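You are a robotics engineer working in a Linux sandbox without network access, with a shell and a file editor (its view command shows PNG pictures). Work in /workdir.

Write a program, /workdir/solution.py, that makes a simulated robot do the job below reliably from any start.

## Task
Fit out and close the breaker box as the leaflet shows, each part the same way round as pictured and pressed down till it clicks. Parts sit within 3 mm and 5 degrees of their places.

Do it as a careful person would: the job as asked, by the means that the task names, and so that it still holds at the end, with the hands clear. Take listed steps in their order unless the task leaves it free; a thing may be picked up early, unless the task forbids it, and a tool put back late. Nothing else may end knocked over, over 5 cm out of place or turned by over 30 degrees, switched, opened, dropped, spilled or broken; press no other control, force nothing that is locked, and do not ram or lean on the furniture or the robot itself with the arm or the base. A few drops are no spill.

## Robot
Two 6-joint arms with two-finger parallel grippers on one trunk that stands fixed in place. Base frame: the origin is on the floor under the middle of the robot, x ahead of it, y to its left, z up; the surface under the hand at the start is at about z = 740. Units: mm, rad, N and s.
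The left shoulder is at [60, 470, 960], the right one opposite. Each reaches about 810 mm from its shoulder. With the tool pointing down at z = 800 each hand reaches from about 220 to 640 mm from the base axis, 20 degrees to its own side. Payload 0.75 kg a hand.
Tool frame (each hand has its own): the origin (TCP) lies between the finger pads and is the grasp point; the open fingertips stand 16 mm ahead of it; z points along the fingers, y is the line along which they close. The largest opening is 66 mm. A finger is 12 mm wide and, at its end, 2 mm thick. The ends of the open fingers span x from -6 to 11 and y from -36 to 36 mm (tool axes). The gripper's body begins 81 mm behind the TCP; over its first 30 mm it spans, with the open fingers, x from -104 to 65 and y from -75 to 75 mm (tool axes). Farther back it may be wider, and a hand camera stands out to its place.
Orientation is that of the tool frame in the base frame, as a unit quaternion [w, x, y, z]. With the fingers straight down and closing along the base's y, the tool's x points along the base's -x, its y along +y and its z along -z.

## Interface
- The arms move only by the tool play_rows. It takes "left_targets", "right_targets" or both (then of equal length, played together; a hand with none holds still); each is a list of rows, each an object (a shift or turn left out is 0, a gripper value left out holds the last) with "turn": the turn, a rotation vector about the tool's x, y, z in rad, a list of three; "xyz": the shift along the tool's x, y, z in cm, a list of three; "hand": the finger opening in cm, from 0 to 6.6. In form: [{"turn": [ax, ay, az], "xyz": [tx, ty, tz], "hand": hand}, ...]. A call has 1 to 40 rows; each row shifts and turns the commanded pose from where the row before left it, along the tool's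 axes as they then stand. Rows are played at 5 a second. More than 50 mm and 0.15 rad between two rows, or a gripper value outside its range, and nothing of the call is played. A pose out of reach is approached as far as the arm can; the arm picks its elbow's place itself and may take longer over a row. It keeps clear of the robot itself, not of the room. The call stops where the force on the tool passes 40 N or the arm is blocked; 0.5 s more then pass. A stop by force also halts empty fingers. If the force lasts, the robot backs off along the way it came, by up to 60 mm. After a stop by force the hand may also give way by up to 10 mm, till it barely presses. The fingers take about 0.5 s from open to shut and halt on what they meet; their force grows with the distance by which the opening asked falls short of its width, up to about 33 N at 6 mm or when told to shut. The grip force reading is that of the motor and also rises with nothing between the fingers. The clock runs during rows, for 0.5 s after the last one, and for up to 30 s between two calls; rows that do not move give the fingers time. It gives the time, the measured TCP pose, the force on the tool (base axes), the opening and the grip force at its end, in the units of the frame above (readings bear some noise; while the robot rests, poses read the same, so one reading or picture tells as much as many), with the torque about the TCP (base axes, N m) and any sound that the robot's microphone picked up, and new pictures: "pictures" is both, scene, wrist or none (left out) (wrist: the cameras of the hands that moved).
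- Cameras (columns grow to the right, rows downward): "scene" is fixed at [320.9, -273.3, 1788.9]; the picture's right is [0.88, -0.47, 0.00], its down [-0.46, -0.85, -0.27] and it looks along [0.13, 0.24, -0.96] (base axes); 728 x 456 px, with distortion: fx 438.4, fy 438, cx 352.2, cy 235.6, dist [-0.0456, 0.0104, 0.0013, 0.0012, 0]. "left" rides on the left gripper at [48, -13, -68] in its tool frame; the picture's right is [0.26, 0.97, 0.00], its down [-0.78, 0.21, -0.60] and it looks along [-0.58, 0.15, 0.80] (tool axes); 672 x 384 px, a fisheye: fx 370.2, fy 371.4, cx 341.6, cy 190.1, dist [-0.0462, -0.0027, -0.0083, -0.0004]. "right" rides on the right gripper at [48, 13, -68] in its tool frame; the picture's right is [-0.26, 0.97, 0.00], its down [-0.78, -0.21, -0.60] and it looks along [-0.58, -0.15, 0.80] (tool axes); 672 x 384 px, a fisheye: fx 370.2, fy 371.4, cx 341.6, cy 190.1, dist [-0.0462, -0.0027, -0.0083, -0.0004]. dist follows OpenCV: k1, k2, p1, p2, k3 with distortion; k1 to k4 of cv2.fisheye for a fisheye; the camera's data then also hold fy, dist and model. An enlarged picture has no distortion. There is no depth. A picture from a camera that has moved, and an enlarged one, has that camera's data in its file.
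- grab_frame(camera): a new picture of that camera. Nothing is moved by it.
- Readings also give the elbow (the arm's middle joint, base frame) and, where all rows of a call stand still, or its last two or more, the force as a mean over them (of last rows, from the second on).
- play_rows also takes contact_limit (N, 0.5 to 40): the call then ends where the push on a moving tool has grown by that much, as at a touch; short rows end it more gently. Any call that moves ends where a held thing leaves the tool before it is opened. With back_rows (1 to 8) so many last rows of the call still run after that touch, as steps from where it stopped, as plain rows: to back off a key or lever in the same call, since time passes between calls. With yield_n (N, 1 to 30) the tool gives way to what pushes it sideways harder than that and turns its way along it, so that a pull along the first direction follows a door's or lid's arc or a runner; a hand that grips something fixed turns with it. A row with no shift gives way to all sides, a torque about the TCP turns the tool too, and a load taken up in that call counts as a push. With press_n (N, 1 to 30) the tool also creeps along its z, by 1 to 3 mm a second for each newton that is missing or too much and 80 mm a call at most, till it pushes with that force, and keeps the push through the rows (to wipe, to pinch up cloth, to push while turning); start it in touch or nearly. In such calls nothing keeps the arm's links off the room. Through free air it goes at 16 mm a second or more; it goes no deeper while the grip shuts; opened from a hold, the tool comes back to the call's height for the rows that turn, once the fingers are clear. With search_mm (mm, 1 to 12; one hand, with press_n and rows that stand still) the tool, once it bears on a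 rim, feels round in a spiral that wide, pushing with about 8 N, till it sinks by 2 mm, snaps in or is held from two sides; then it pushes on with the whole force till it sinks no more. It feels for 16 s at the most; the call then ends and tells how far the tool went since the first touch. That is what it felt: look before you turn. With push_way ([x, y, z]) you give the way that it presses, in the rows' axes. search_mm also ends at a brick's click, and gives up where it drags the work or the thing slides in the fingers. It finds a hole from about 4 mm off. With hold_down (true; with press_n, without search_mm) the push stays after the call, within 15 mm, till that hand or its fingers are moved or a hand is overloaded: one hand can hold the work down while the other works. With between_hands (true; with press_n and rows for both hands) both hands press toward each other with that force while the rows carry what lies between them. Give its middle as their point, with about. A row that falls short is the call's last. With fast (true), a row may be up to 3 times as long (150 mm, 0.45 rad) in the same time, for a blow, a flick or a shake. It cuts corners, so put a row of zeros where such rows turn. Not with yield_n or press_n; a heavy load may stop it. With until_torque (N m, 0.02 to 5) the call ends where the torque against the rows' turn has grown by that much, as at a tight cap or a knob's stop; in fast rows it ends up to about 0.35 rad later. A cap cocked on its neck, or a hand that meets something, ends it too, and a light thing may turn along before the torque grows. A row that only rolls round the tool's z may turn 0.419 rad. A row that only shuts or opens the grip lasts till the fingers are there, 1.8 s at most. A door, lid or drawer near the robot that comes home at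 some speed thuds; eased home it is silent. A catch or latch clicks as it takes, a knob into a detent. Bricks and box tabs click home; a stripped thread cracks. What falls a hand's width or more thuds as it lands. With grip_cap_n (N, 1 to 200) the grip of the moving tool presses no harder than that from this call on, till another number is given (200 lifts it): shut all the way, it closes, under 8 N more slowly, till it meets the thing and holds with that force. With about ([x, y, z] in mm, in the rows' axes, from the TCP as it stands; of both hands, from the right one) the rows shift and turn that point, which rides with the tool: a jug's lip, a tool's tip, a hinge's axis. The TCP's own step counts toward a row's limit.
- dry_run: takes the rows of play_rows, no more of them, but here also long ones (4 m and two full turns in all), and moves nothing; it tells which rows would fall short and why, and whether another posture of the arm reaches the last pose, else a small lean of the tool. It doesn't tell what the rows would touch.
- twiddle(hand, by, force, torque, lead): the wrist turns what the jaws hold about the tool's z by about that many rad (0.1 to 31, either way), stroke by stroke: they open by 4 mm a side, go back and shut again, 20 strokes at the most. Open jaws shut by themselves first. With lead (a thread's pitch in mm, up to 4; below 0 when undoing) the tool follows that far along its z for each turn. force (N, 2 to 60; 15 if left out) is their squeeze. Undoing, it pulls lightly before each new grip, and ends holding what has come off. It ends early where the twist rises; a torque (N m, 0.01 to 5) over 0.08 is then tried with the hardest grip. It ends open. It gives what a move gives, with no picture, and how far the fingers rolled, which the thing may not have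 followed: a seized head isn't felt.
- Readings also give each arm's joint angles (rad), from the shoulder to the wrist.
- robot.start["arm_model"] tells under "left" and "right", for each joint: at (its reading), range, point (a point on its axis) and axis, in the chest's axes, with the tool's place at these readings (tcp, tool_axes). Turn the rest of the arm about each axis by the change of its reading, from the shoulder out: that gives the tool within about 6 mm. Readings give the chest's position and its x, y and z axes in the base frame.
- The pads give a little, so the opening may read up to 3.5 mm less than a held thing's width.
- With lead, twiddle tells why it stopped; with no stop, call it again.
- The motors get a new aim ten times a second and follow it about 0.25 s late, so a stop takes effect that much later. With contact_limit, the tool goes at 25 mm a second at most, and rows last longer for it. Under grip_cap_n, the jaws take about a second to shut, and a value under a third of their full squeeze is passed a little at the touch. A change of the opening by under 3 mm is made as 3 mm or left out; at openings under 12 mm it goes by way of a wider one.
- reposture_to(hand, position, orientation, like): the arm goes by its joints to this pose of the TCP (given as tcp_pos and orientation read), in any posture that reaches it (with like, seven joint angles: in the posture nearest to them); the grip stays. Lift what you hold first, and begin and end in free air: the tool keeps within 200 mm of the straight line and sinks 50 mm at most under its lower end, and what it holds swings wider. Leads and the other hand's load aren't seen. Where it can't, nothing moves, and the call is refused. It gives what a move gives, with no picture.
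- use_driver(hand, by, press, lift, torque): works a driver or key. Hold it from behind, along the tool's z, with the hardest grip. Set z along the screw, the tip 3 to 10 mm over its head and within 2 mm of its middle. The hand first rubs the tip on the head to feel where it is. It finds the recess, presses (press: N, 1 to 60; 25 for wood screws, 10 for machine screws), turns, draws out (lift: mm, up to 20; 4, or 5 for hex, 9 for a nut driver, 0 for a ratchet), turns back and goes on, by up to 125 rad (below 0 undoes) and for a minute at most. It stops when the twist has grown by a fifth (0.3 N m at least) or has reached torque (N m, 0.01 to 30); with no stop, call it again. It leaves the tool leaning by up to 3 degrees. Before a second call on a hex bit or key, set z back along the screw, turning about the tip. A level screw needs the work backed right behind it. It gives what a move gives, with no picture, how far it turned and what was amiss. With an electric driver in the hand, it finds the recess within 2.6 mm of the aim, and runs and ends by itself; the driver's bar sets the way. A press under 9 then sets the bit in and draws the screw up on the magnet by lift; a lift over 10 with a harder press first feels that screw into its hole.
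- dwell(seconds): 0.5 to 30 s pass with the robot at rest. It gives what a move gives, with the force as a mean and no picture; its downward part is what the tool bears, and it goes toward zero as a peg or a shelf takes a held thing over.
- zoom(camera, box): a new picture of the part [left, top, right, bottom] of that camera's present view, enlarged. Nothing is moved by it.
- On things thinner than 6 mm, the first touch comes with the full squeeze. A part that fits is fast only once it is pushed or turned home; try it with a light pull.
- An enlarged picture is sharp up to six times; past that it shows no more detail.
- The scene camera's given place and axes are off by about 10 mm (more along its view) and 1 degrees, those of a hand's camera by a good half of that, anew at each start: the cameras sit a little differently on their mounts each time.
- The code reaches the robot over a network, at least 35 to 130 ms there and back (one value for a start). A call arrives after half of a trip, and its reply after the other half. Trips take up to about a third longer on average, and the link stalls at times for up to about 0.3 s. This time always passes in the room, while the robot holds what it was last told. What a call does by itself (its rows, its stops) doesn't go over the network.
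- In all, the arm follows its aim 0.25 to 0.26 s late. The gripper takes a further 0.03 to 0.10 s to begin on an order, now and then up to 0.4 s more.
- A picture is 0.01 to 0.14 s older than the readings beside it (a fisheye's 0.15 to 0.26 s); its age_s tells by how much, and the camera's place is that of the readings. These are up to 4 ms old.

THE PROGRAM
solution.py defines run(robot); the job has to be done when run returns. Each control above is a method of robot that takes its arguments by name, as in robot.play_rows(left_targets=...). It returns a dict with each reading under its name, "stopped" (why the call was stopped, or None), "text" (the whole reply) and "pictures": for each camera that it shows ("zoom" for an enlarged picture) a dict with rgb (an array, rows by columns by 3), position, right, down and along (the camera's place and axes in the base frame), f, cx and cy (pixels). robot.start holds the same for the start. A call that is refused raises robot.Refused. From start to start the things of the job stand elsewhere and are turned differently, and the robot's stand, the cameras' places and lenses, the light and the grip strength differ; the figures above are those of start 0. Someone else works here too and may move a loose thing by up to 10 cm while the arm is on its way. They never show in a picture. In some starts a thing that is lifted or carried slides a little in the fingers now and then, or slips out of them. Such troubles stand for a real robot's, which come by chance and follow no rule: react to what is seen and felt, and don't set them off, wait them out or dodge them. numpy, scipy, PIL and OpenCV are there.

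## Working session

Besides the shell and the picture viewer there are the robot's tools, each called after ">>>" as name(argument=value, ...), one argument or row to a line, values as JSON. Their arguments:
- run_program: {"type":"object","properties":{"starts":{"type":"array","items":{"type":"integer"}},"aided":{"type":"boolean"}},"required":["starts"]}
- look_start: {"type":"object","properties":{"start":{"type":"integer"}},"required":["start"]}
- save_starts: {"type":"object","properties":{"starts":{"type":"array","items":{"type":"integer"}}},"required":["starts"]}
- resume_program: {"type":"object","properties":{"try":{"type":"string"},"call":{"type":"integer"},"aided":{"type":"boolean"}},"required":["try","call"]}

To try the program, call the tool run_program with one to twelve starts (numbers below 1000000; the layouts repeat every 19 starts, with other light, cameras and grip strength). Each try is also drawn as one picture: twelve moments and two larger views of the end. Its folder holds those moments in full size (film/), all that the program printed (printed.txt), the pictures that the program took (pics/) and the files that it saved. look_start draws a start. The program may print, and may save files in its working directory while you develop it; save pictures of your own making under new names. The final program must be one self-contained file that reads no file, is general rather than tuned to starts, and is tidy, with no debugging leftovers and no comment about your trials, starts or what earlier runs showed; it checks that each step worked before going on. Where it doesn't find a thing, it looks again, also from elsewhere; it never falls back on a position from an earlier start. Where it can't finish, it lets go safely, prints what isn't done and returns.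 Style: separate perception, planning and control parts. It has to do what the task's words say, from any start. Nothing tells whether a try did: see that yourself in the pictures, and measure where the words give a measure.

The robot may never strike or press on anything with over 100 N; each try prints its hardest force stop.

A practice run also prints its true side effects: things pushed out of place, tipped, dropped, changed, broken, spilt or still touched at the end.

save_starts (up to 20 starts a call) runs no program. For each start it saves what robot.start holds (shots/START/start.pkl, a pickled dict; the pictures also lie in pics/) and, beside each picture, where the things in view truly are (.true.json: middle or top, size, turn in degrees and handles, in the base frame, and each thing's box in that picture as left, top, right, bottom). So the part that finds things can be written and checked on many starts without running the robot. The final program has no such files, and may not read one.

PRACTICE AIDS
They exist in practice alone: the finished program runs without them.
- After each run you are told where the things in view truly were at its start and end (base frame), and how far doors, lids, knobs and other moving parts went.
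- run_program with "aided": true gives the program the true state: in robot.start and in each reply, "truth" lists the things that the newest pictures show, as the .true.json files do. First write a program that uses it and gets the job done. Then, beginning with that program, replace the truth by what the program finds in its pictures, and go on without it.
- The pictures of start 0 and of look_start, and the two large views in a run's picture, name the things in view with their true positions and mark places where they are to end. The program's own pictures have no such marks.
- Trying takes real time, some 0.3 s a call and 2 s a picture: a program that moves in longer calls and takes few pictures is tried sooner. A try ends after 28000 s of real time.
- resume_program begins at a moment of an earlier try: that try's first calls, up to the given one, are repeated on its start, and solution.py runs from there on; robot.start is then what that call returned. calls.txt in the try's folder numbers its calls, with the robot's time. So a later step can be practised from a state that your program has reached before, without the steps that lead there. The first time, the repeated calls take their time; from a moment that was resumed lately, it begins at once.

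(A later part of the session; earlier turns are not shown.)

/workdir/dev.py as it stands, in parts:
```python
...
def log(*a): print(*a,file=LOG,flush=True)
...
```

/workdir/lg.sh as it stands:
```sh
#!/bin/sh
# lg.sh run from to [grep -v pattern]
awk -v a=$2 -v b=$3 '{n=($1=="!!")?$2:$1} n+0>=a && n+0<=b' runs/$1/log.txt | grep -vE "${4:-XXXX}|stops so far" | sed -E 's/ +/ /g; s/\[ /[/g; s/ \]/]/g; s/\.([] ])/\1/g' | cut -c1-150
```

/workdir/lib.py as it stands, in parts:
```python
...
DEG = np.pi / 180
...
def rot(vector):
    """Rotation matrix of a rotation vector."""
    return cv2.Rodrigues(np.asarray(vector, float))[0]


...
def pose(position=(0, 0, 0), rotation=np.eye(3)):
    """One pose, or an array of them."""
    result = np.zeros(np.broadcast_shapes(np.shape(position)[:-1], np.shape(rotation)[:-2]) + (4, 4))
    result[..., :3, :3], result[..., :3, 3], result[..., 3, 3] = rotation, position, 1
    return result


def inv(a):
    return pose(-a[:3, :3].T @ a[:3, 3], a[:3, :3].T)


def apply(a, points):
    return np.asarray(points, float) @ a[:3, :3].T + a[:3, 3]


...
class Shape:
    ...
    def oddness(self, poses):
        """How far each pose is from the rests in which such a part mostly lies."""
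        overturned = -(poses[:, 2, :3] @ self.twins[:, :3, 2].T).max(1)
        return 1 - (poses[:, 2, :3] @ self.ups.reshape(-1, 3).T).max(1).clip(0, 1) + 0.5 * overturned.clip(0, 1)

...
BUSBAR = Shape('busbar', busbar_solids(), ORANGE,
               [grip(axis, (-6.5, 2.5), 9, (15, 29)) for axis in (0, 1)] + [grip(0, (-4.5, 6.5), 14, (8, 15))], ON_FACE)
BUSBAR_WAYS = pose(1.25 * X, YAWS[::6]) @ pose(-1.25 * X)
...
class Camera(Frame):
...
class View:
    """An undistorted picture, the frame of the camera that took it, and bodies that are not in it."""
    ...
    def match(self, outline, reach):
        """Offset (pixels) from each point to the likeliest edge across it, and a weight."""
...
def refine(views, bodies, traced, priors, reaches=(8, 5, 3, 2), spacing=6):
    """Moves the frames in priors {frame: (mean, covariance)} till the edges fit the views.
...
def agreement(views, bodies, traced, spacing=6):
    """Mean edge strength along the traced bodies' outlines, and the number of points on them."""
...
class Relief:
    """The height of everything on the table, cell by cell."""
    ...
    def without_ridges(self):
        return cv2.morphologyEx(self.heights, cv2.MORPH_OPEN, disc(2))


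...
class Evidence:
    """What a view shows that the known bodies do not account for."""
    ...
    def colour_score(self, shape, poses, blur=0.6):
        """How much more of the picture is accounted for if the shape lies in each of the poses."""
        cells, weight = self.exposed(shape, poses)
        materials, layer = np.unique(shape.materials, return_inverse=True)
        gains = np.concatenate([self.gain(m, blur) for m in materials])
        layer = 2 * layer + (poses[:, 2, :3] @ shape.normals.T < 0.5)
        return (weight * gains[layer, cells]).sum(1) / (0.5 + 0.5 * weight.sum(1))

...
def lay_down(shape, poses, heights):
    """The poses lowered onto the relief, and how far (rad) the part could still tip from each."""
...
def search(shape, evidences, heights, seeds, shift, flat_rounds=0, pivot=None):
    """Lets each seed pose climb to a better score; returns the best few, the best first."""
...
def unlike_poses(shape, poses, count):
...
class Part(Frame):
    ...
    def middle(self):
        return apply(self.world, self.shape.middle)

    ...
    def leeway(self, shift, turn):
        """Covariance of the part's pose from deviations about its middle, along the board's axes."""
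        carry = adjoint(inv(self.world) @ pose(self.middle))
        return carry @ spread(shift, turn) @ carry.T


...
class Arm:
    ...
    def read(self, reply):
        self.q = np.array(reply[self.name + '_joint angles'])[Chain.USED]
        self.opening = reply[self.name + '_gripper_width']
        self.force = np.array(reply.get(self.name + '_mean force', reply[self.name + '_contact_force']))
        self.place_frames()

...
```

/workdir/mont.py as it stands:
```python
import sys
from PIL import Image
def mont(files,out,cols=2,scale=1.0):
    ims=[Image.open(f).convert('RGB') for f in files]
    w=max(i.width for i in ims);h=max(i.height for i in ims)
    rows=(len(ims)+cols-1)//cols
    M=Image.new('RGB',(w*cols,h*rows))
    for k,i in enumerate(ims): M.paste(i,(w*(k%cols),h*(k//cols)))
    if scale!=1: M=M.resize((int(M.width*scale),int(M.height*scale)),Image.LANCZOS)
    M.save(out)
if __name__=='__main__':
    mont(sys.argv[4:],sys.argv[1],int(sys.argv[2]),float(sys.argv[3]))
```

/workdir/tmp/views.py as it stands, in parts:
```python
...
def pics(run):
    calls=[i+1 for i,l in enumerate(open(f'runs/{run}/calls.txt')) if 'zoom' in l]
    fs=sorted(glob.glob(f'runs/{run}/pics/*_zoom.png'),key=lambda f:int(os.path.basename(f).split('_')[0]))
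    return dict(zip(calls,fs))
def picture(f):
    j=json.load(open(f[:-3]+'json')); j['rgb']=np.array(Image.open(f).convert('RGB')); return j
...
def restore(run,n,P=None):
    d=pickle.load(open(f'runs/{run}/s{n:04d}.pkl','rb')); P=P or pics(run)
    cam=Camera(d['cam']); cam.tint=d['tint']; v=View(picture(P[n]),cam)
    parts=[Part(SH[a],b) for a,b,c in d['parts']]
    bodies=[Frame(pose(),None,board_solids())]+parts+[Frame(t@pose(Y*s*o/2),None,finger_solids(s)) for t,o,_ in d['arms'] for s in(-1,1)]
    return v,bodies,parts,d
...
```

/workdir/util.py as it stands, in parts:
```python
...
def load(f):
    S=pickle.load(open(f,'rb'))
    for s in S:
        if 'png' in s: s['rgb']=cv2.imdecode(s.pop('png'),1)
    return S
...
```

```bash
cd /workdir && sed -n '/^class Shape/,/^BUSBAR_WAYS/p' src/b_models.py; cat src/e_search.py | sed -n 60,298p
```

```text
class Shape:
    """A kind of part.

    mark is the material by which it is told.  A grip is the axis along which the fingers shut and
    the block that they pinch.  parks are the rests in which it may be put down, twins the half
    turns that leave its look as it is, and swaps those of them in which it also fits.
    """

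    def __init__(self, name, solids, mark, grips, parks, twins=(), rests=range(6)):
        self.name, self.solids, self.grips = name, solids, grips
        self.material, self.mark = solids[0].material, mark
        vertices = np.vstack([s.vertices for s in solids])
        self.corners = vertices[ConvexHull(vertices).vertices]
        self.low, self.high = vertices.min(0), vertices.max(0)
        self.middle, self.radius = (self.low + self.high) / 2, np.linalg.norm(self.high - self.low) / 2
        self.twins = np.array([pose(self.middle, rot(axis * np.pi)) @ pose(-self.middle) for axis in (0 * Z, *twins)])
        self.swaps = self.twins[self.twins[:, 2, 2] > 0]
        self.turns, self.parks = distinct_turns(RESTS[list(rests)], self.twins), distinct_turns(RESTS[parks], self.swaps)
        self.slants = distinct_turns(SLANTS, self.twins) if len(rests) > 1 else self.turns
        self.ups = RESTS[UPRIGHT + parks, 2] @ self.twins[:, :3, :3]
        self.sample_faces()
        self.sample_edges()
        self.skin = np.vstack([self.corners, self.edge_points])

    def oddness(self, poses):
        """How far each pose is from the rests in which such a part mostly lies."""
        overturned = -(poses[:, 2, :3] @ self.twins[:, :3, 2].T).max(1)
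        return 1 - (poses[:, 2, :3] @ self.ups.reshape(-1, 3).T).max(1).clip(0, 1) + 0.5 * overturned.clip(0, 1)

    def upright(self, placed):
        """The pose with its z turned up, and its middle and the bearing of its x left as they are."""
        return pose(apply(placed, self.middle), rot(Z * np.arctan2(placed[1, 0], placed[0, 0]))) @ pose(-self.middle)

    def hidden(self, points, directions):
        return np.any([pierced(s, points, directions) for s in self.solids], axis=0).T

    def sample_faces(self):
        """Points on the surface, and for each line of sight the share that each has in what shows."""
        areas = np.array([ConvexHull(s.vertices).area for s in self.solids])
        materials = np.array([s.material for s in self.solids])
        self.areas = np.bincount(materials, areas)
        stress = np.where(materials == self.material, 1, max(1, 0.16 * areas.sum() / self.areas[self.mark]))
        density = (200 + 4 * self.radius) / (areas @ stress)
        patches = [scatter_points(s, k * density) for s, k in zip(self.solids, stress)]
        source = np.repeat(np.arange(len(areas)), [len(p[0]) for p in patches])
        points, normals, weights = map(np.concatenate, zip(*patches))
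        seen = ~self.hidden(points + 0.05 * normals, SIGHT_LINES) | (abs(SIGHT_LINES @ normals.T) < 0.05)
        outside = seen.mean(0) > 0.1
        self.points, self.normals, self.materials = points[outside], normals[outside], materials[source[outside]]
        self.exposure = np.float32(seen * weights * stress[source])[:, outside]
        self.exposure /= (self.exposure * np.maximum(SIGHT_LINES @ self.normals.T, 0)).sum(1).mean()

    def sample_edges(self):
        """Points on the edges, and for each line of sight the share that each has in the outline."""
        rows, spacing = [], 2 + self.radius / 8
        for solid in (s for s in self.solids if s.material != GREY):
            low, high = solid.vertices.min(0), solid.vertices.max(0)
            for axis, a, b in itertools.product(range(3), (-1, 1), (-1, 1)):
                out, along, count = np.roll([0, a, b], axis), np.eye(3)[axis], round((high - low)[axis] / spacing)
                rows += [((low + high + (out + t * along) * (high - low)) / 2, along, out)
                         for t in np.linspace(-1, 1, 2 * count + 1)[1::2]]
        points, along, out = np.array(rows).transpose(1, 0, 2)
        front, back = (~self.hidden(points + 0.05 * out, way * SIGHT_LINES) for way in (1, -1))
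        sharp = (front & back).mean(0) > 0.08
        self.edge_points, self.edge_axes = points[sharp], along[sharp].argmax(1)
        self.edge_exposure = np.float32(front * (0.3 + 0.7 * back))[:, sharp]
        self.edge_exposure /= self.edge_exposure.sum(1, keepdims=True)

    def nearest(self, placed, like):
        """Of the poses in which the part looks as placed, the one most like the given."""
        return min(placed @ self.twins, key=lambda p: apart(p, like)[1])


def grip(axis, x, y, z):
    return axis, extents(x, y, z)


def module(name, width, colour):
    w = width / 2 - 0.1
    grips = [grip(axis, 22.5, w, (38, 64)) for axis in (0, 1)] + [grip(1, 30, w, (6, 38))]
    return Shape(name, module_solids(width, colour), colour,
                 grips + [grip(2, x, w, (0, 38)) for x in ((-41, -25), (25, 41))], UPRIGHT + ON_SIDE)


def bar(name, colour):
    grips = [grip(0, 6, 14, (4, 22)), grip(0, 6, 14, (12, 22)), grip(1, 6, 26, (4, 22)), grip(2, 4, 14, (0, 30))]
    return Shape(name, bar_solids(colour), colour, grips, UPRIGHT + ON_FACE, [Z])


BASE = Shape('base', base_solids(), YELLOW, [grip(0, (-78, -75), 40, (8, 24))], UPRIGHT, rests=UPRIGHT)
COVER = Shape('cover', cover_solids(), YELLOW,
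              [grip(0, x, 20, (45, 60)) for x in ((-67.5, -59.5), (59.5, 67.5))], UPRIGHT, rests=UPRIGHT)
MAIN_SWITCH, SAFETY_SWITCH = module('main switch', 36, RED), module('safety switch', 36, BLUE)
ORANGE_BREAKER, GREEN_BREAKER, BLACK_BREAKER = (
    module(name + ' breaker', 18, colour) for name, colour in (('orange', AMBER), ('green', GREEN), ('black', DARK)))
NEUTRAL_BAR, EARTH_BAR = bar('neutral bar', BLUE), bar('earth bar', GREEN)
BUSBAR = Shape('busbar', busbar_solids(), ORANGE,
               [grip(axis, (-6.5, 2.5), 9, (15, 29)) for axis in (0, 1)] + [grip(0, (-4.5, 6.5), 14, (8, 15))], ON_FACE)
BUSBAR_WAYS = pose(1.25 * X, YAWS[::6]) @ pose(-1.25 * X)
    def __init__(self, view, bodies, step=3):
        self.view, self.step, self.grid = view, step, view.grid(step)
        placed = view.placed(bodies)
        hit, depth, facing = view.cast(placed, self.grid.reshape(-1, 2))
        self.depth = np.float32(depth.reshape(self.grid.shape[:2]))
        self.materials = np.array([p[1].material for p in placed] + [WOOD])[hit].reshape(self.depth.shape)
        self.owners = np.array([p[0] for p in placed] + [-1])[hit].reshape(self.depth.shape)
        upright = (facing @ view.camera.world[2, :3] < 0.5).reshape(self.depth.shape) & (self.materials != WOOD)
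        self.explained = np.maximum.reduce([self.materials == OTHER, view.likeness(self.materials, self.grid),
                                            upright * view.likeness(SHADE, self.grid)])
        self.maps = {}

    def gain(self, material, blur):
        """For each cell, the worth of covering it with a lit face and with one that may be in shade."""
        if (material, blur) not in self.maps:
            lit = self.view.likeness(material, self.grid) * (1 - 0.5 * self.explained) - 0.15 - 0.35 * self.explained
            shaded = np.maximum(lit, 0.8 * self.view.likeness(SHADE, self.grid) - 0.6)
            self.maps[material, blur] = [cv2.GaussianBlur(g, (0, 0), blur).ravel() for g in (lit, shaded)]
        return self.maps[material, blur]

    def edges(self, blur):
        """For each of eight directions: how near each cell is to an edge that runs that way."""
        if blur not in self.maps:
            gu, gv = self.view.gradient
            uu, uv, vv = (cv2.blur(cv2.transform(p, np.ones((1, 3))), (self.step | 1,) * 2)[::self.step, ::self.step]
                          [:self.depth.shape[0], :self.depth.shape[1]] for p in (gu * gu, gu * gv, gv * gv))
            layers = []
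            for angle in np.arange(8) * np.float32(np.pi / 8):
                across = np.float32(np.sin(angle) ** 2 * uu - np.sin(2 * angle) * uv + np.cos(angle) ** 2 * vv)
                contrast = np.sqrt(np.maximum(6 * across - 5 * (uu + vv), 0))
                layers.append(cv2.GaussianBlur(cv2.dilate(contrast / (contrast + 0.1), disc(blur)), (0, 0), blur))
            self.maps[blur] = np.reshape(layers, (8, -1))
        return self.maps[blur]

    def cells(self, in_camera, points):
        """For each pose and point: its cell in the grid, whether it shows there, and its ray."""
        x, y, z = apply_all(in_camera, points)
        x, y, (rows, columns) = x / np.maximum(z, 1), y / np.maximum(z, 1), self.depth.shape
        u, v = (np.float32(self.view.f / self.step) * c + np.float32(middle / self.step + 0.5)
                for c, middle in zip((x, y), self.view.centre))
        inside = (u >= 0) & (u < columns) & (v >= 0) & (v < rows)
        cells = (v.astype(np.int32) * columns + u.astype(np.int32)) * inside
        return cells, inside & (z < self.depth.ravel()[cells] + 6), x, y

    def viewpoints(self, shape, poses):
        in_camera = inv(self.view.camera.world) @ poses
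        eye = -np.einsum('nji,nj->ni', in_camera[:, :3, :3], in_camera[:, :3, 3]) - shape.middle
        return np.float32(in_camera), eye, (eye @ SIGHT_LINES.T).argmax(1)

    def exposed(self, shape, poses):
        """For each pose and each point of the shape's faces: its cell, and how much of it shows."""
        in_camera, eye, line = self.viewpoints(shape, poses)
        cells, shows, _, _ = self.cells(in_camera, shape.points)
        planes = np.c_[shape.normals, ((shape.middle - shape.points) * shape.normals).sum(1)]
        facing = np.float32(np.c_[eye, np.ones(len(eye))] / np.linalg.norm(eye, axis=1)[:, None]) @ np.float32(planes.T)
        return cells, shape.exposure[line] * np.maximum(facing, 0) * shows

    def colour_score(self, shape, poses, blur=0.6):
        """How much more of the picture is accounted for if the shape lies in each of the poses."""
        cells, weight = self.exposed(shape, poses)
        materials, layer = np.unique(shape.materials, return_inverse=True)
        gains = np.concatenate([self.gain(m, blur) for m in materials])
        layer = 2 * layer + (poses[:, 2, :3] @ shape.normals.T < 0.5)
        return (weight * gains[layer, cells]).sum(1) / (0.5 + 0.5 * weight.sum(1))

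    def edge_score(self, shape, poses, blur):
        in_camera, _, line = self.viewpoints(shape, poses)
        cells, shows, x, y = self.cells(in_camera, shape.edge_points)
        dx, dy, dz = in_camera[:, :3, shape.edge_axes].transpose(1, 0, 2)
        direction = (np.arctan2(dy - y * dz, dx - x * dz) * (8 / np.pi) + 16.5).astype(np.int32) & 7
        return (shape.edge_exposure[line] * np.where(shows, self.edges(blur)[direction, cells], 0.15)).sum(1)

    def score(self, shape, poses, blur=0.6):
        return self.colour_score(shape, poses, blur) + self.edge_score(shape, poses, blur)

    def support(self, part):
        """The share of the part that shows, and how well its mark, its body and all round it fit in colour."""
        placed, shape = self.view.placed([part]), part.shape
        hit, depth, facing = self.view.cast(placed, self.grid.reshape(-1, 2))
        shows = (hit >= 0) & (depth < self.depth.ravel() + 6)
        if not shows.any():
            return 0, 0, 0, 0
        materials, pixels = np.array([p[1].material for p in placed])[hit[shows]], self.grid.reshape(-1, 2)[shows]
        weight = np.where(facing[shows] @ self.view.camera.world[2, :3] < 0.5, 0.3, 1)
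        like = self.view.likeness(materials, pixels)
        groups = [weight * (materials == m) for m in (shape.mark, shape.material)]
        inner, outer = (cv2.dilate(np.uint8(hit >= 0).reshape(self.depth.shape), disc(r)) for r in (3, 6))
        outline = cv2.convexHull(np.float32(self.view.project(apply(part.world, shape.corners))))
        return (min(shows.sum() * self.step ** 2 / cv2.contourArea(outline), 1),
                *[(w @ like + 0.2) / (w.sum() + 0.6) for w in groups],
                (self.explained * (outer - inner)).sum() / ((outer - inner).sum() + 1))

    def leads(self, shape, material, count):
        """Pixels at which one material of the shape may be, the likeliest first."""
        fresh = 1 - cv2.dilate(self.explained, disc(0.8))
        per_mm = self.view.f / self.step / np.percentile(self.depth, 25)

        def share(of, size):
            return cv2.GaussianBlur(fresh * self.view.likeness(of, self.grid), (0, 0), size * per_mm)

        size = np.sqrt(shape.areas[material] / 4)
        response = share(material, size / 5) - 0.8 * share(material, min(size, 50))
        response *= np.minimum(1, 8 * share(shape.material, shape.radius / 2))
        response *= near_board(self.view.on_plane(self.grid, 20))
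        peaks = response >= cv2.dilate(response, disc(np.clip(size / 2, 12, 25) * per_mm))
        peaks &= response > max(0.015, 0.15 * response.max())
        return self.grid[peaks][np.argsort(-response[peaks])[:count]]


def lay_down(shape, poses, heights):
    """The poses lowered onto the relief, and how far (rad) the part could still tip from each."""
    x, y, z = apply_all(poses, shape.skin)
    air = z - heights.ravel()[Relief.cells(x, y)]
    drop = air.min(1, keepdims=True)
    air, x, y = air - drop + 0.3, x - x.mean(1, keepdims=True), y - y.mean(1, keepdims=True)
    hinges = np.float32(unit(poses[:, :2, :3].transpose(2, 0, 1) + 1e-6)).transpose(0, 2, 1)[..., None]
    slopes = [(c * y - s * x) / air for c, s in (*hinges, (0, 1), (1, 0))]
    prop = np.min([np.minimum(s.max(1), -s.min(1)) for s in slopes], axis=0)
    return shifted(poses, -drop * Z), np.arctan2(1, np.maximum(prop, 1))


def search(shape, evidences, heights, seeds, shift, flat_rounds=0, pivot=None):
    """Lets each seed pose climb to a better score; returns the best few, the best first."""
    rng, pivot = np.random.default_rng(0), shape.middle if pivot is None else pivot
    for stage in range(flat_rounds + 6):
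        brood, shrink = np.clip(800 // len(seeds), 8, 60), 0.72 ** stage
        poses = np.repeat(seeds, brood, 0)
        steps = rng.normal(size=(len(poses), 6)) * [shift, shift, 0, 7 * DEG, 7 * DEG, 12 * DEG] * shrink
        steps[::1 if stage < flat_rounds else 2, 3:5] = steps[::brood] = 0
        poses = pose(poses[:, :3] @ np.r_[pivot, 1] + steps[:, :3],
                     Rotation.from_rotvec(steps[:, 3:]).as_matrix() @ poses[:, :3, :3]) @ pose(-pivot)
        poses, tipping = lay_down(shape, poses, heights)
        scores = np.mean([e.score(shape, poses, 1.5 if stage < 3 else 0.6) for e in evidences], 0)
        scores -= 0.4 * tipping + 0.4 * shape.oddness(poses)
        best = scores.reshape(-1, brood).argmax(1) + brood * np.arange(len(seeds))
        seeds = poses[best[np.argsort(-scores[best])[:max(len(seeds) * 3 // 5, 10)]]]
    return seeds


def guess_poses(shape, material, evidence, heights, pixel):
    """The best score for the shape with that material near a pixel, and the poses that come near it."""
    points, guesses = shape.points[shape.materials == material], []
    centre = points.mean(0)
    for turns, handicap in ((shape.turns, 0), (shape.slants, 0.2)):
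        level = 20
        for _ in range(3):
            seeds = pose(evidence.view.on_plane(pixel, level), turns) @ pose(-centre)
            level = lay_down(shape, seeds, heights)[0][:, 2:3] @ np.r_[centre, 1]
        seeds = search(shape, [evidence], heights, seeds, 2 + points.std(0).max() / 3, 2, centre)
        guesses.append((evidence.score(shape, seeds[:1])[0] - handicap, seeds))
        if not 0.4 < guesses[0][0] < 1.1:
            break
    return max(guesses, key=lambda guess: guess[0])


def guess_stands(shape, evidence):
    """Scores and poses for the shape standing between each pair of the board's rails that fits it."""
    pairs = [pose([x, y, 0], YAWS[::6]) for x, y, gap in STANDS if shape.material == WHITE and 0 < gap - shape.high[1] < 1.2]
    return [(evidence.score(shape, pair).max(), pair) for pair in pairs]


def unlike_poses(shape, poses, count):
    kept = []
    for candidate in poses:
        gaps = [apart(k, shape.nearest(candidate, k)) for k in kept]
        if all(shift > 2 or turn > 6 * DEG for shift, turn in gaps):
            kept.append(candidate)
    return kept[:count]


class Part(Frame):
    def __init__(self, shape, placed):
        super().__init__(placed, None, shape.solids)
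        self.shape, self.close_up = shape, None
        self.fit = 0          # how well it fitted the views in which it was found
        self.gripped = None   # its pose in the hand when it was taken
        self.missed = []      # grasps that have failed
        self.refusals = 0     # how often it has gone into its seat without a click
        self.tries = 0        # how often it has been offered to its seat
        self.fast = False     # whether it has withstood a pull
        self.margin = 0.02    # by how much this way round has fitted the views better than the other

    @property
    def middle(self):
        return apply(self.world, self.shape.middle)

    def rivals(self, finds):
        """Those of some other finds that claim the same place."""
        return [p for p in finds if np.linalg.norm(p.middle - self.middle) < 0.6 * min(p.shape.radius, self.shape.radius)]

    def leeway(self, shift, turn):
        """Covariance of the part's pose from deviations about its middle, along the board's axes."""
        carry = adjoint(inv(self.world) @ pose(self.middle))
        return carry @ spread(shift, turn) @ carry.T


def face_mark(part, evidences):
    """Turns a part end for end if its mark plainly shows on the other side.  Returns whether it did."""
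    if part.shape.mark == part.shape.material:
        return False
    ways, marks = part.local @ pose(rotation=YAWS[::6]), []
    for part.local in ways:
        marks.append([e.support(part)[1] for e in evidences])
    turned = max(np.subtract(marks[1], marks[0]), key=abs) > 0.4
    part.local = ways[int(turned)]
    trace('  FLIPPED', part.shape.name, *marks) if turned else 0
    return turned


def locate(part, views, others, heights, seeds):
    """Fits a lying part to the views, starting from the seed poses.

    Returns how well it fits, and how well its mark does.
    """
    shape, results = part.shape, []
    evidences = [Evidence(view, others) for view in views]
    if shape.radius < 40:
        rolls = [rot(a * DEG * np.eye(3)[np.argmax(shape.high - shape.low)]) for a in range(30, 360, 30)]
        seeds = np.concatenate([seeds[:5], seeds[0] @ pose(shape.middle, rolls) @ pose(-shape.middle)])
    starts = unlike_poses(shape, search(shape, evidences, heights, seeds, 3.5), 6 if shape.radius < 40 else 3)
    for start in starts + [lay_down(shape, shape.upright(starts[0])[None], heights)[0][0]] * (shape is PLATE):
        part.local = start
        refine(views, others + [part], [part], {part: (start, part.leeway((2, 2, 0.6), (3, 3, 5)))}, spacing=4)
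        edges = agreement(views, others + [part], [part], 4)[0]
        gain = np.mean([e.colour_score(shape, part.local[None])[0] for e in evidences])
        odd = 1.2 * lay_down(shape, start[None], heights)[1] + 0.5 * shape.oddness(part.local[None])
        trace('lead   cand', part.local[2, :3], gain, edges, odd)
        results.append((gain + 3 * edges - odd[0], edges, part.local))
    _, edges, part.local = max(results, key=lambda r: r[0])
    if shape is PLATE and part.local[2, 2] > np.cos(8 * DEG):
        (level,), (tipping,) = lay_down(shape, shape.upright(part.local)[None], heights)
        if tipping < 0.1 and apart(level, part.local)[0] < 2.5:
            part.local = level
    face_mark(part, evidences)
    shown, mark, body, surround = np.array([e.support(part) for e in evidences]).T
    trace('  fit', shown, mark, body, surround, edges)
    if shown.max() < 0.15:
        return 0, 0
    return edges * np.sqrt(body[shown >= 0.15].min()) * (0.2 + 0.8 * surround.max()), mark.max()
```

```bash
cd /workdir && ./lg.sh 055_start247 225 345 "lower|press|glance|travel|held |lined|lifted|fit \[|gripped|at grasp|base\?|board\?"; ./lg.sh 055_start247 1045 1087 "travel|glance"; python3 mont.py tmp/m.png 3 0.66 runs/055_start247/v0414.jpg runs/055_start247/v0423.jpg runs/055_start247/v0427.jpg runs/055_start247/v1053.jpg runs/055_start247/v1064.jpg runs/055_start247/v1070.jpg
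```

```text
228 carrying <cable e [-114 -320 39] t179/180 err [0.1 0.6 0.5]> v228
228 shift in hand [0 -0.1 0.1 -0.2 -0.8 0.1]
228 put False [-114 -189 6.9] [1 0 0]
233 carrying <cable e [-114 -198 19] t91/91 err [0.4 -1.3 0.5]> v233
247 lying <cable e [-114 -195 7] t88/90 err [0.3 2.3 0.1]> v247 right 34.00 2.98
256 carrying <cable e [-113 -195 38] t88/90 err [0.5 2.5 1.3]> v256
256 shift in hand [0.5 -0.1 0.5 -0.2 0.5 0.2]
256 put False [-115.5 -118.5 -0.2] [0 0 1]
260 carrying <cable e [-115 -118 20] t1/1 err [0.6 -1.2 -1] dy0> v260
270 lying <cable e [-108 -130 7] t87/90 err [4.9 0.2 -7.1]> v270 right 34.00 5.23
275 lying <cable e [-116 -125 10] t3/90 err [-3 5.3 -4.4]> v275 right 14.00 0.16
280 lying <cable e [-110 -126 8] t88/90 err [3.3 3.5 -5.7]> v280 right 34.00 5.12
285 absent <cable e [-110 -126 8] t88/90 err [3.3 3.5 -5.7]> v285
285 SETBACK the cable entry is not where it was 
300 stray? busbar 345 0.98
306 survey v306 <cover [70 -280 30] t0/0 err [0.1 -0.2 0.1] dy-0> <main sw [172 323 17] t95/94 err [-1.4 -0.1 0.6]> <safety [151 220 18] t90/90 err [-
308 nudge? 24.82 18.09 [-115.6 -105 6.8] [-0 -47 0] [0 0 -1]
308 nudge? 24.03 19.74 [-115.6 -152.5 6.8] [0 47 0] [0 0.2 -1]
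320 SETBACK the cable entry had to be pushed free 
335 stray? busbar 365 0.77
342 survey v342 <cover [70 -280 30] t0/0 err [0.1 -0.2 0.1] dy-0> <main sw [172 323 17] t95/94 err [-1.4 -0.1 0.6]> <safety [151 220 18] t90/90 err [-
1045 ===== t=1513 real=1722 cpu=90 mem=253 busbar
1047 base? 0.50 0.47 [0.3 0.3 -0] <base [57 1 19] t0/0 err [0.6 0.2 0.1] dy-0> v1047
1053 fit [0.9] [0.8] [0.8] [0.9] 0.32
1053 way round 0.34 0.34 0.15
1053 lying <busbar [-121 -142 7] t85/65 err [0.2 0 0.8]> v1053 right 18.00 0.42
1058 lower 4.60 [-0 0.3 4.8] [-1 -1.1 3.1]
1059 lower 2.30 [-0.6 -1 1.6] [-2 -2.9 4.5]
1060 lower 0.00 [-0.7 -1.3 -0.6] [-2.4 -3.8 5.1]
1060 at grasp [-0.7 -1.3 -0.6] [-2.4 -3.8 5.1]
1061 gripped 18.00 16.80 [-0 -0.9 -0.7]
1062 lifted 30 [-0.8 0.3 29.9]
1064 held 0.21 0.11 0.19 0.10 | 0.47 5.56 1.39 7.76
1064 way round 0.25 0.29 0.12
1064 carrying <busbar [-121 -143 36] t85/66 err [1.1 -0.5 0.4]> v1064
1064 shift in hand [0 -0 -0.1 0.5 -0.7 0.3]
1064 put True [21.2 -8.2 35.3] [-0 -0 1]
1070 held 0.21 0.22 | 0.41 0.79
1070 way round 0.29 0.26 0.15
1070 carrying <busbar [20 -8 63] t1/19 err [-1.1 -0.4 -0.9] dy1> v1070
1072 lined up [0.4 0.3 1.4]
1073 lower 10.80 [0.5 -0.2 12.2] [-2.9 -2.7 1.2]
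1074 lower 8.24 [0.1 -0.3 8.4] [-1.6 -1.5 3.5]
1075 lower 5.68 [0.5 -0.2 7.1] [-1.7 -2.5 5]
1076 lower 3.12 [0.7 0.1 6.4] [-3.1 -3.5 6.8]
1077 lower 0.56 [1.1 0.2 6.5] [-5.8 -8.7 9.4]
1078 wiggle 0 [0.9 0.9 6.7] [-5.5 -9.9 11] 16.80
1079 wiggle 1.50 [-0.2 -0.1 6.2] [8.3 11.8 -1.6] 16.80
1080 wiggle 2.50 [1.5 -0.3 2.6] [11.2 12.4 -6.1] 16.80
1081 press 10.00 [1.7 -0.3 1.2] [5 0.6 8.9] 16.80
1082 press 14.00 [1.9 0 -0] [6.7 4.6 13.1] 16.80
 !! 1083 ['heard: snap, pop'] None
1083 press 18.00 [3 -0.6 -1.8] [6.5 0.9 16.4] 16.80
 !! 1084 ['heard: snap'] None
1084 press 22.00 [3.2 -0.2 -1.3] [5.9 0.2 21.2] 16.80
1087 ===== t=1575 real=1793 cpu=93 mem=253 cover
```

View /workdir/tmp/m.png

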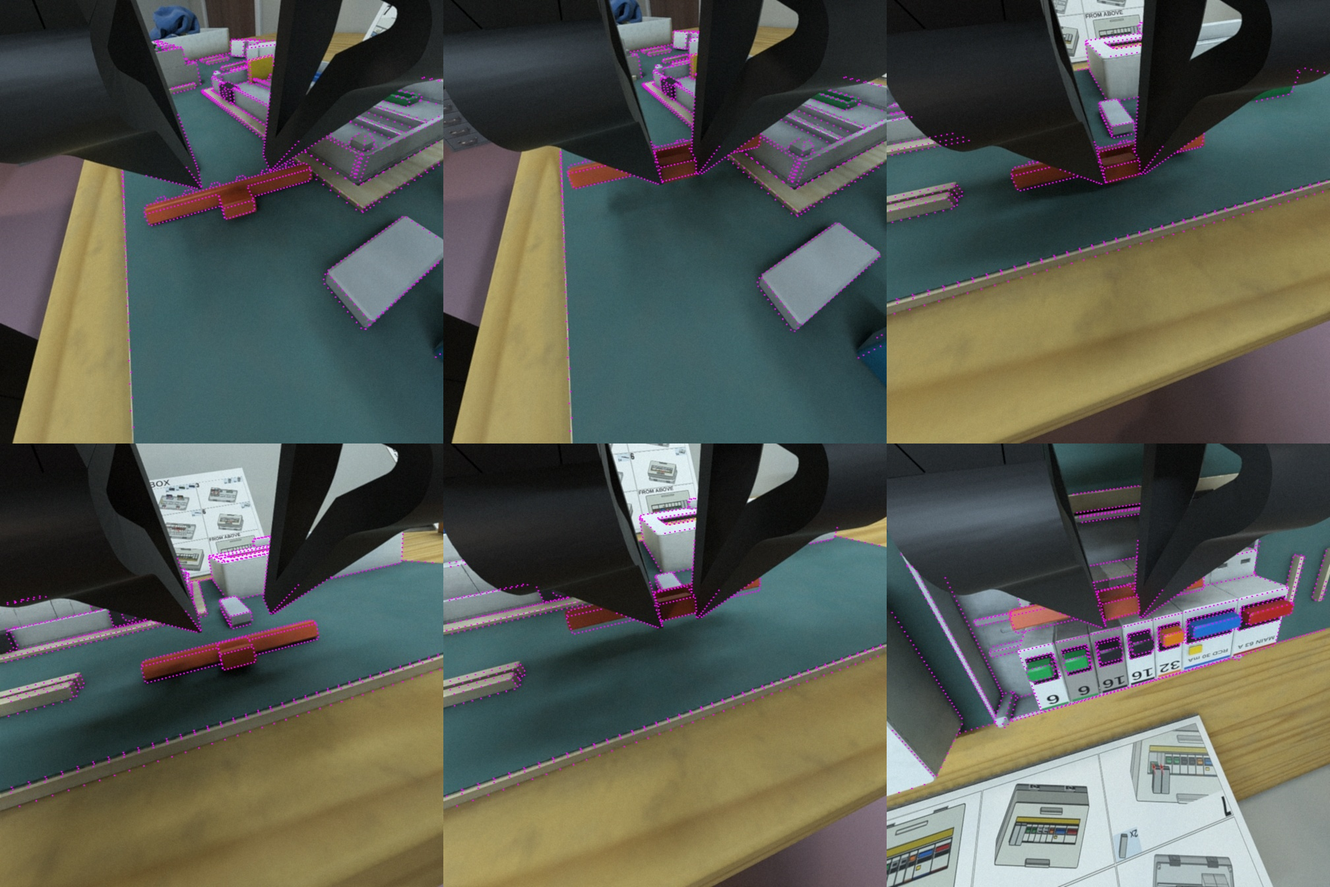

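```bash
cd /workdir && cat tmp/views.py; grep -hoE "(lying|survey.*) <busbar[^>]*>" runs/0[2-5]*/log.txt | grep -oE "^(lying|survey)|<busbar[^>]*>" | paste - - | awk '{k=$1; for(i=1;i<=NF;i++) if($i ~ /^t[0-9]+\//){split(substr($i,2),a,"/"); print k, int((a[1]+5)/10)*10, int((a[2]+2.5)/5)*5}}' | sort | uniq -c | sort -k2,2 -k4,4n -k3,3n; sed -n '/^def refine/,/^def align/p' src/d_vision.py
```

```text
from lib import *
import pickle,json,glob,os,re
from PIL import Image
np.set_printoptions(precision=2,suppress=True,linewidth=170)
def pics(run):
    calls=[i+1 for i,l in enumerate(open(f'runs/{run}/calls.txt')) if 'zoom' in l]
    fs=sorted(glob.glob(f'runs/{run}/pics/*_zoom.png'),key=lambda f:int(os.path.basename(f).split('_')[0]))
    return dict(zip(calls,fs))
def picture(f):
    j=json.load(open(f[:-3]+'json')); j['rgb']=np.array(Image.open(f).convert('RGB')); return j
SH={s.name:s for s in LARGEST_FIRST}
def restore(run,n,P=None):
    d=pickle.load(open(f'runs/{run}/s{n:04d}.pkl','rb')); P=P or pics(run)
    cam=Camera(d['cam']); cam.tint=d['tint']; v=View(picture(P[n]),cam)
    parts=[Part(SH[a],b) for a,b,c in d['parts']]
    bodies=[Frame(pose(),None,board_solids())]+parts+[Frame(t@pose(Y*s*o/2),None,finger_solids(s)) for t,o,_ in d['arms'] for s in(-1,1)]
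    return v,bodies,parts,d
import lib,sys,time
class U(pickle.Unpickler):
    def find_class(s,m,n):
        if n=='Spy' or 'Refused' in n: return type('Spy',(Exception,) if n!='Spy' else (),{})
        if n=='shape_named': return SH.get
        if m.startswith('<') or m in('solution','__main__'): return getattr(lib,n)
        return super().find_class(m,n)
def job(run,n): return U(open(f'runs/{run}/job{n}.pkl','rb')).load()
    156 lying 0 0
      1 lying 0 5
      1 lying 10 5
      9 lying 70 65
      3 lying 80 65
      2 lying 90 65
     61 lying 90 90
      2 lying 100 90
      1 lying 90 105
      1 lying 100 105
    339 survey 0 0
     16 survey 10 0
      5 survey 0 5
      3 survey 0 35
      1 survey 80 65
      2 survey 90 65
     84 survey 90 90
      5 survey 100 90
      1 survey 100 105
def refine(views, bodies, traced, priors, reaches=(8, 5, 3, 2), spacing=6):
    """Moves the frames in priors {frame: (mean, covariance)} till the edges fit the views.

    Returns the information matrix that the pictures give about these frames.
    """
    frames = list(priors)
    stiffness = block_diag(*[np.linalg.inv(priors[f][1]) for f in frames])
    information = np.zeros_like(stiffness)
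    for stage, reach in enumerate(reaches):
        if stage % 2 == 0:
            outlines = [o for o in (v.outline(bodies, traced, spacing) for v in views) if len(o)]
        if not outlines:
            break
        jacobian = np.vstack([o.jacobian(frames) for o in outlines])
        offset, weight = np.hstack([o.view.match(o, reach) for o in outlines])
        weight = weight * np.hstack([np.bincount(o.edge)[o.edge] ** -0.4 for o in outlines])
        pull = np.hstack([difference(f.local, priors[f][0]) for f in frames])
        step = np.zeros(len(pull))
        for width in reach * np.array([1, 0.6, 0.4, 0.3]):
            w = weight / (1 + ((offset - jacobian @ step) / width) ** 2) ** 2 / max(width, 0.8) ** 2
            information = jacobian.T @ (w[:, None] * jacobian)
            step = np.linalg.solve(information + stiffness, jacobian.T @ (w * offset) + stiffness @ pull)
        for frame, part in zip(frames, step.reshape(-1, 6)):
            frame.local = nudged(frame.local, part)
    return information


def agreement(views, bodies, traced, spacing=6):
    """Mean edge strength along the traced bodies' outlines, and the number of points on them."""
    scores = [np.zeros(0)]
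    for view in views:
        outline = view.outline(bodies, traced, spacing)
        if len(outline):
            offset, weight = view.match(outline, 2)
            scores.append(weight * np.exp(-(offset / 1.5) ** 2))
    scores = np.concatenate(scores)
    return scores.sum() / (len(scores) + 3), len(scores)
```

```bash
cd /workdir && cat > tmp/bus.py <<'EOF'
exec(open('tmp/views.py').read())
lib.trace=lambda *a:0
def cases(kind='lying'):
    for d in sorted(glob.glob('runs/0[2-9]*')):
        if not os.path.exists(d+'/log.txt') or not os.path.exists(d+'/pics') or not os.path.exists(d+'/calls.txt'): continue
        run=d[5:]; P=None; scn=None
        for l in open(d+'/log.txt'):
            m=re.match(r'(\d+)\s+base\?.* v(\d+)',l)
            if m: scn=int(m.group(2))
            m=re.match(r'(\d+)\s+'+kind+r' <busbar.* t(\d+)/(\d+).* v(\d+)',l)
            if m:
                P=P or pics(run)
                if int(m.group(4)) in P and os.path.exists(f'{d}/s{int(m.group(4)):04d}.pkl'): yield run,int(m.group(4)),int(m.group(2)),int(m.group(3)),P,scn
def closeup(run,n,P,scn,part):
    if scn is None: return None
    d=pickle.load(open(f'runs/{run}/s{scn:04d}.pkl','rb')); cam=Camera(d['cam']); cam.tint=d['tint']; p=apply(inv(cam.world),part.middle)
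    for k in sorted(P,reverse=True):
        if k>n: continue
        j=json.load(open(P[k][:-3]+'json'))
        if j['position'][2]<1400 or j['f']<2000: continue
        u=j['f']*p[:2]/p[2]+(j['cx'],j['cy'])
        if np.linalg.norm(u-(364,226))<40: return View(picture(P[k]),cam)
if __name__=='__main__' and sys.argv[1:]==['list']:
    out=[]
    for run,n,tb,tt,P,scn in cases():
        if tt>30:
            v,bodies,parts,d=restore(run,n,P); b=[p for p in parts if p.shape is BUSBAR][0]; c=closeup(run,n,P,scn,b)
            print(run,n,tb,tt,'xup %.2f'%b.local[2,0],b.middle.round(),c is not None)
EOF
python3 - list < tmp/bus.py
```

```text
043_start164 1361 90 90 xup -1.00 [-112. -252.    7.] True
043_start165 782 92 92 xup 1.00 [-168. -200.    0.] True
043_start165 809 69 65 xup 0.94 [ -82. -244.    6.] False
043_start168 1041 91 90 xup -1.00 [-131.  205.    7.] True
043_start169 871 91 90 xup -1.00 [ -81. -236.    6.] True
043_start171 346 92 90 xup 1.00 [-101.  -59.    7.] True
043_start171 379 72 65 xup 0.95 [-69. -61.   7.] False
044_start179 1108 91 90 xup -1.00 [ -85. -242.    6.] True
044_start180 1124 91 90 xup -1.00 [-110. -246.    7.] False
045_start183 1122 92 90 xup -1.00 [-111. -250.    7.] True
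050_start198 950 88 90 xup -1.00 [-131.  205.    7.] True
050_start198 1108 90 90 xup -1.00 [-131.  205.    7.] True
050_start198 1263 88 90 xup -1.00 [-127.  205.    6.] True
050_start198 1342 89 90 xup -1.00 [-122.  256.    7.] True
050_start198 1477 88 90 xup -1.00 [-125.  204.    7.] True
050_start199 1162 92 90 xup -1.00 [-111. -247.    7.] True
050_start202 1144 92 90 xup -1.00 [-112. -254.    7.] True
051_start198 892 88 90 xup -1.00 [-130.  206.    7.] False
051_start198 922 102 106 xup -0.98 [-114.  232.    7.] True
051_start198 953 90 90 xup -1.00 [ 16. 280.   6.] False
051_start203 826 94 92 xup 1.00 [-169. -199.   -0.] True
051_start203 859 72 65 xup 0.95 [ -88. -188.    6.] False
051_start203 920 92 90 xup -1.00 [-143.    5.    7.] True
051_start206 220 91 90 xup -1.00 [-72.  59.   6.] False
051_start206 1022 91 90 xup -1.00 [-131.  305.    6.] False
051_start206 1053 90 90 xup -1.00 [  6. 349.   7.] False
051_start207 950 91 90 xup -1.00 [ -81. -240.    6.] False
051_start209 285 92 90 xup 1.00 [-101.  -59.    7.] True
051_start209 318 69 65 xup 0.93 [-67. -53.   6.] False
052_start218 1118 91 90 xup -1.00 [-108. -246.    6.] False
052_start221 1137 91 90 xup -1.00 [-111. -257.    7.] True
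053_start217 917 91 90 xup -1.00 [ -71. -256.    6.] False
053_start222 841 92 92 xup 1.00 [-168. -199.   -0.] True
053_start222 872 75 65 xup 0.97 [ -87. -187.    6.] False
053_start225 1135 90 90 xup -1.00 [ 35. 162.   7.] True
053_start226 851 91 90 xup -1.00 [ -79. -240.    6.] True
053_start228 282 91 90 xup 1.00 [-101.  -59.    8.] True
053_start228 308 74 65 xup 0.96 [ -95. -103.    6.] False
055_start244 256 91 90 xup -1.00 [-101.  107.    6.] False
055_start244 1090 87 90 xup -1.00 [ 12. 345.   7.] False
055_start244 1117 90 90 xup -1.00 [  6. 350.   6.] False
055_start245 821 88 90 xup -1.00 [-130.  256.    6.] False
055_start247 414 88 65 xup -1.00 [-93. -89.   7.] True
055_start247 1053 85 65 xup -1.00 [-121. -142.    7.] True
```

```bash
cd /workdir && cat > tmp/bus2.py <<'EOF'
exec(open('tmp/bus.py').read())
AX=np.array([1.25,0,11.5])
ROLLS=pose(AX,[rot(a*DEG*Y) for a in (-25,-12,0,12,25)])@pose(-AX)
def best(part,views,others,heights,seed):
    shape=BUSBAR; ev=[Evidence(v,others) for v in views]; res=[]
    for start in unlike_poses(shape,search(shape,ev,heights,seed@ROLLS,2),3):
        part.local=start
        refine(views,others+[part],[part],{part:(start,part.leeway((2,2,0.6),(3,3,5)))},spacing=4)
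        edges=agreement(views,others+[part],[part],4)[0]
        gain=np.mean([e.colour_score(shape,part.local[None])[0] for e in ev])
        odd=1.2*lay_down(shape,start[None],heights)[1]+0.5*shape.oddness(part.local[None])
        res.append((gain+3*edges-odd[0],gain,edges,odd[0],np.arccos(part.local[2,2])/DEG))
    return np.array(max(res))
for run,n,tb,tt,P,scn in cases():
    if tt<30: continue
    v,bodies,parts,d=restore(run,n,P); b=[p for p in parts if p.shape is BUSBAR][0]; c=closeup(run,n,P,scn,b)
    others=[x for x in bodies if x is not b]; heights=Relief([p for p in parts if p is not b],Relief([bodies[0]]).heights).without_ridges()
    ways=b.local@BUSBAR_WAYS
    if run=='055_start247': ways=ways[::-1]
    s=f'{run[:3]}/{run[9:]} {n} {tt} {ways[0][2,0]:+.0f}'
    for name,views in (('hand',[v]),('scene',[c])):
        if views[0] is None: continue
        r=[best(b,views,others,heights,w) for w in ways]; dd=r[0]-r[1]
        s+=f' | {name} {dd[0]:+.2f} g{dd[1]:+.2f} e{dd[2]:+.2f} o{dd[3]:+.2f} t{r[0][4]:.0f}/{r[1][4]:.0f}'
    print(s,flush=True)
EOF
time python3 - < tmp/bus2.py
```

```text
043/164 1361 90 -1 | hand +0.56 g+0.02 e+0.14 o-0.13 t90/87 | scene +0.23 g-0.01 e+0.05 o-0.10 t88/89
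043/165 782 92 +1 | hand +0.12 g+0.02 e+0.01 o-0.08 t92/105 | scene +0.11 g+0.04 e-0.03 o-0.17 t93/103
043/165 809 65 +1 | hand +0.42 g+0.02 e+0.03 o-0.32 t69/72
043/168 1041 90 -1 | hand +0.32 g+0.03 e+0.10 o+0.01 t91/91 | scene +0.17 g+0.04 e+0.04 o-0.02 t89/91
043/169 871 90 -1 | hand +0.42 g+0.04 e+0.11 o-0.05 t91/92 | scene +0.12 g+0.01 e+0.03 o-0.02 t92/92
043/171 346 90 +1 | hand +0.15 g-0.00 e+0.05 o+0.00 t93/92 | scene +0.16 g+0.05 e+0.06 o+0.07 t90/90
043/171 379 65 +1 | hand +0.36 g-0.02 e+0.07 o-0.19 t68/72
044/179 1108 90 -1 | hand +0.26 g+0.04 e+0.06 o-0.03 t91/91 | scene +0.24 g+0.03 e+0.03 o-0.12 t90/92
044/180 1124 90 -1 | hand +0.16 g-0.00 e+0.06 o+0.00 t91/91
045/183 1122 90 -1 | hand +0.50 g+0.03 e+0.14 o-0.04 t91/91 | scene +0.14 g-0.01 e+0.04 o-0.03 t90/90
050/198 950 90 -1 | hand +0.64 g+0.02 e+0.19 o-0.06 t88/72 | scene +0.24 g-0.01 e+0.06 o-0.07 t90/88
050/198 1108 90 -1 | hand +0.12 g+0.01 e+0.03 o-0.00 t91/86 | scene +0.11 g-0.04 e+0.03 o-0.06 t91/91
050/198 1263 90 -1 | hand +0.68 g+0.09 e+0.19 o-0.03 t88/83 | scene +0.23 g+0.02 e+0.05 o-0.07 t91/91
050/198 1342 90 -1 | hand +0.45 g+0.00 e+0.13 o-0.07 t87/86 | scene +0.20 g+0.01 e+0.01 o-0.15 t91/90
050/198 1477 90 -1 | hand +0.64 g+0.01 e+0.17 o-0.11 t88/73 | scene +0.14 g-0.02 e+0.04 o-0.02 t89/89
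050/199 1162 90 -1 | hand +0.54 g+0.09 e+0.16 o+0.02 t88/88 | scene +0.04 g-0.03 e-0.00 o-0.07 t92/93
050/202 1144 90 -1 | hand +0.43 g+0.02 e+0.13 o-0.02 t91/89 | scene +0.23 g+0.00 e+0.08 o+0.01 t90/90
051/198 892 90 -1 | hand +0.54 g+0.00 e+0.17 o-0.03 t88/73
051/198 922 106 -1 | hand -0.15 g+0.00 e-0.05 o+0.01 t93/86 | scene +0.17 g+0.01 e+0.12 o+0.21 t102/84
051/198 953 90 -1 | hand +0.24 g+0.01 e+0.06 o-0.05 t90/73
051/203 826 92 +1 | hand +0.44 g-0.01 e+0.03 o-0.36 t95/94 | scene +0.19 g+0.08 e+0.01 o-0.09 t95/107
051/203 859 65 +1 | hand +0.45 g-0.00 e+0.06 o-0.27 t69/70
051/203 920 90 -1 | hand +0.45 g+0.02 e+0.13 o-0.05 t88/64 | scene +0.17 g-0.00 e+0.03 o-0.07 t91/92
051/206 220 90 -1 | hand +0.38 g+0.09 e+0.11 o+0.02 t91/92
051/206 1022 90 -1 | hand +0.52 g+0.08 e+0.12 o-0.07 t90/92
051/206 1053 90 -1 | hand +0.47 g+0.02 e+0.12 o-0.09 t89/85
051/207 950 90 -1 | hand +0.51 g+0.04 e+0.16 o+0.01 t87/88
051/209 285 90 +1 | hand +0.20 g+0.01 e+0.03 o-0.10 t94/95 | scene +0.24 g+0.05 e+0.08 o+0.06 t92/90
051/209 318 65 +1 | hand +0.25 g+0.02 e+0.03 o-0.15 t65/74
052/218 1118 90 -1 | hand +0.40 g+0.01 e+0.11 o-0.06 t91/90
052/221 1137 90 -1 | hand +0.40 g+0.02 e+0.10 o-0.06 t91/91 | scene +0.20 g+0.00 e+0.03 o-0.10 t89/89
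053/217 917 90 -1 | hand +0.27 g+0.05 e+0.06 o-0.05 t91/92
053/222 841 92 +1 | hand +0.33 g-0.01 e-0.01 o-0.37 t94/93 | scene +0.18 g+0.01 e+0.02 o-0.11 t91/105
053/222 872 65 +1 | hand +0.23 g+0.01 e+0.07 o+0.00 t68/86
053/225 1135 90 -1 | hand +0.40 g+0.04 e+0.12 o-0.01 t90/87 | scene +0.27 g+0.03 e+0.06 o-0.06 t89/90
053/226 851 90 -1 | hand +0.44 g+0.08 e+0.10 o-0.07 t91/92 | scene +0.07 g-0.01 e+0.03 o-0.00 t90/91
053/228 282 90 +1 | hand +0.18 g+0.00 e+0.06 o+0.01 t88/91 | scene +0.12 g+0.03 e+0.03 o-0.01 t89/90
053/228 308 65 +1 | hand +0.39 g-0.03 e+0.05 o-0.29 t69/73
055/244 256 90 -1 | hand +0.67 g+0.02 e+0.20 o-0.05 t91/82
055/244 1090 90 -1 | hand +0.30 g+0.02 e+0.09 o-0.02 t86/82
055/244 1117 90 -1 | hand +0.53 g+0.02 e+0.17 o-0.01 t91/88
055/245 821 90 -1 | hand +0.53 g+0.00 e+0.16 o-0.06 t88/73
055/247 414 65 +1 | hand +0.27 g+0.03 e+0.13 o+0.15 t64/93 | scene +0.33 g+0.00 e+0.04 o-0.22 t67/71
055/247 1053 65 +1 | hand +0.18 g+0.02 e-0.10 o-0.46 t66/62 | scene -0.06 g-0.04 e+0.00 o+0.03 t70/90
real	0m26.295s
user	0m46.128s
sys	0m0.192s
```

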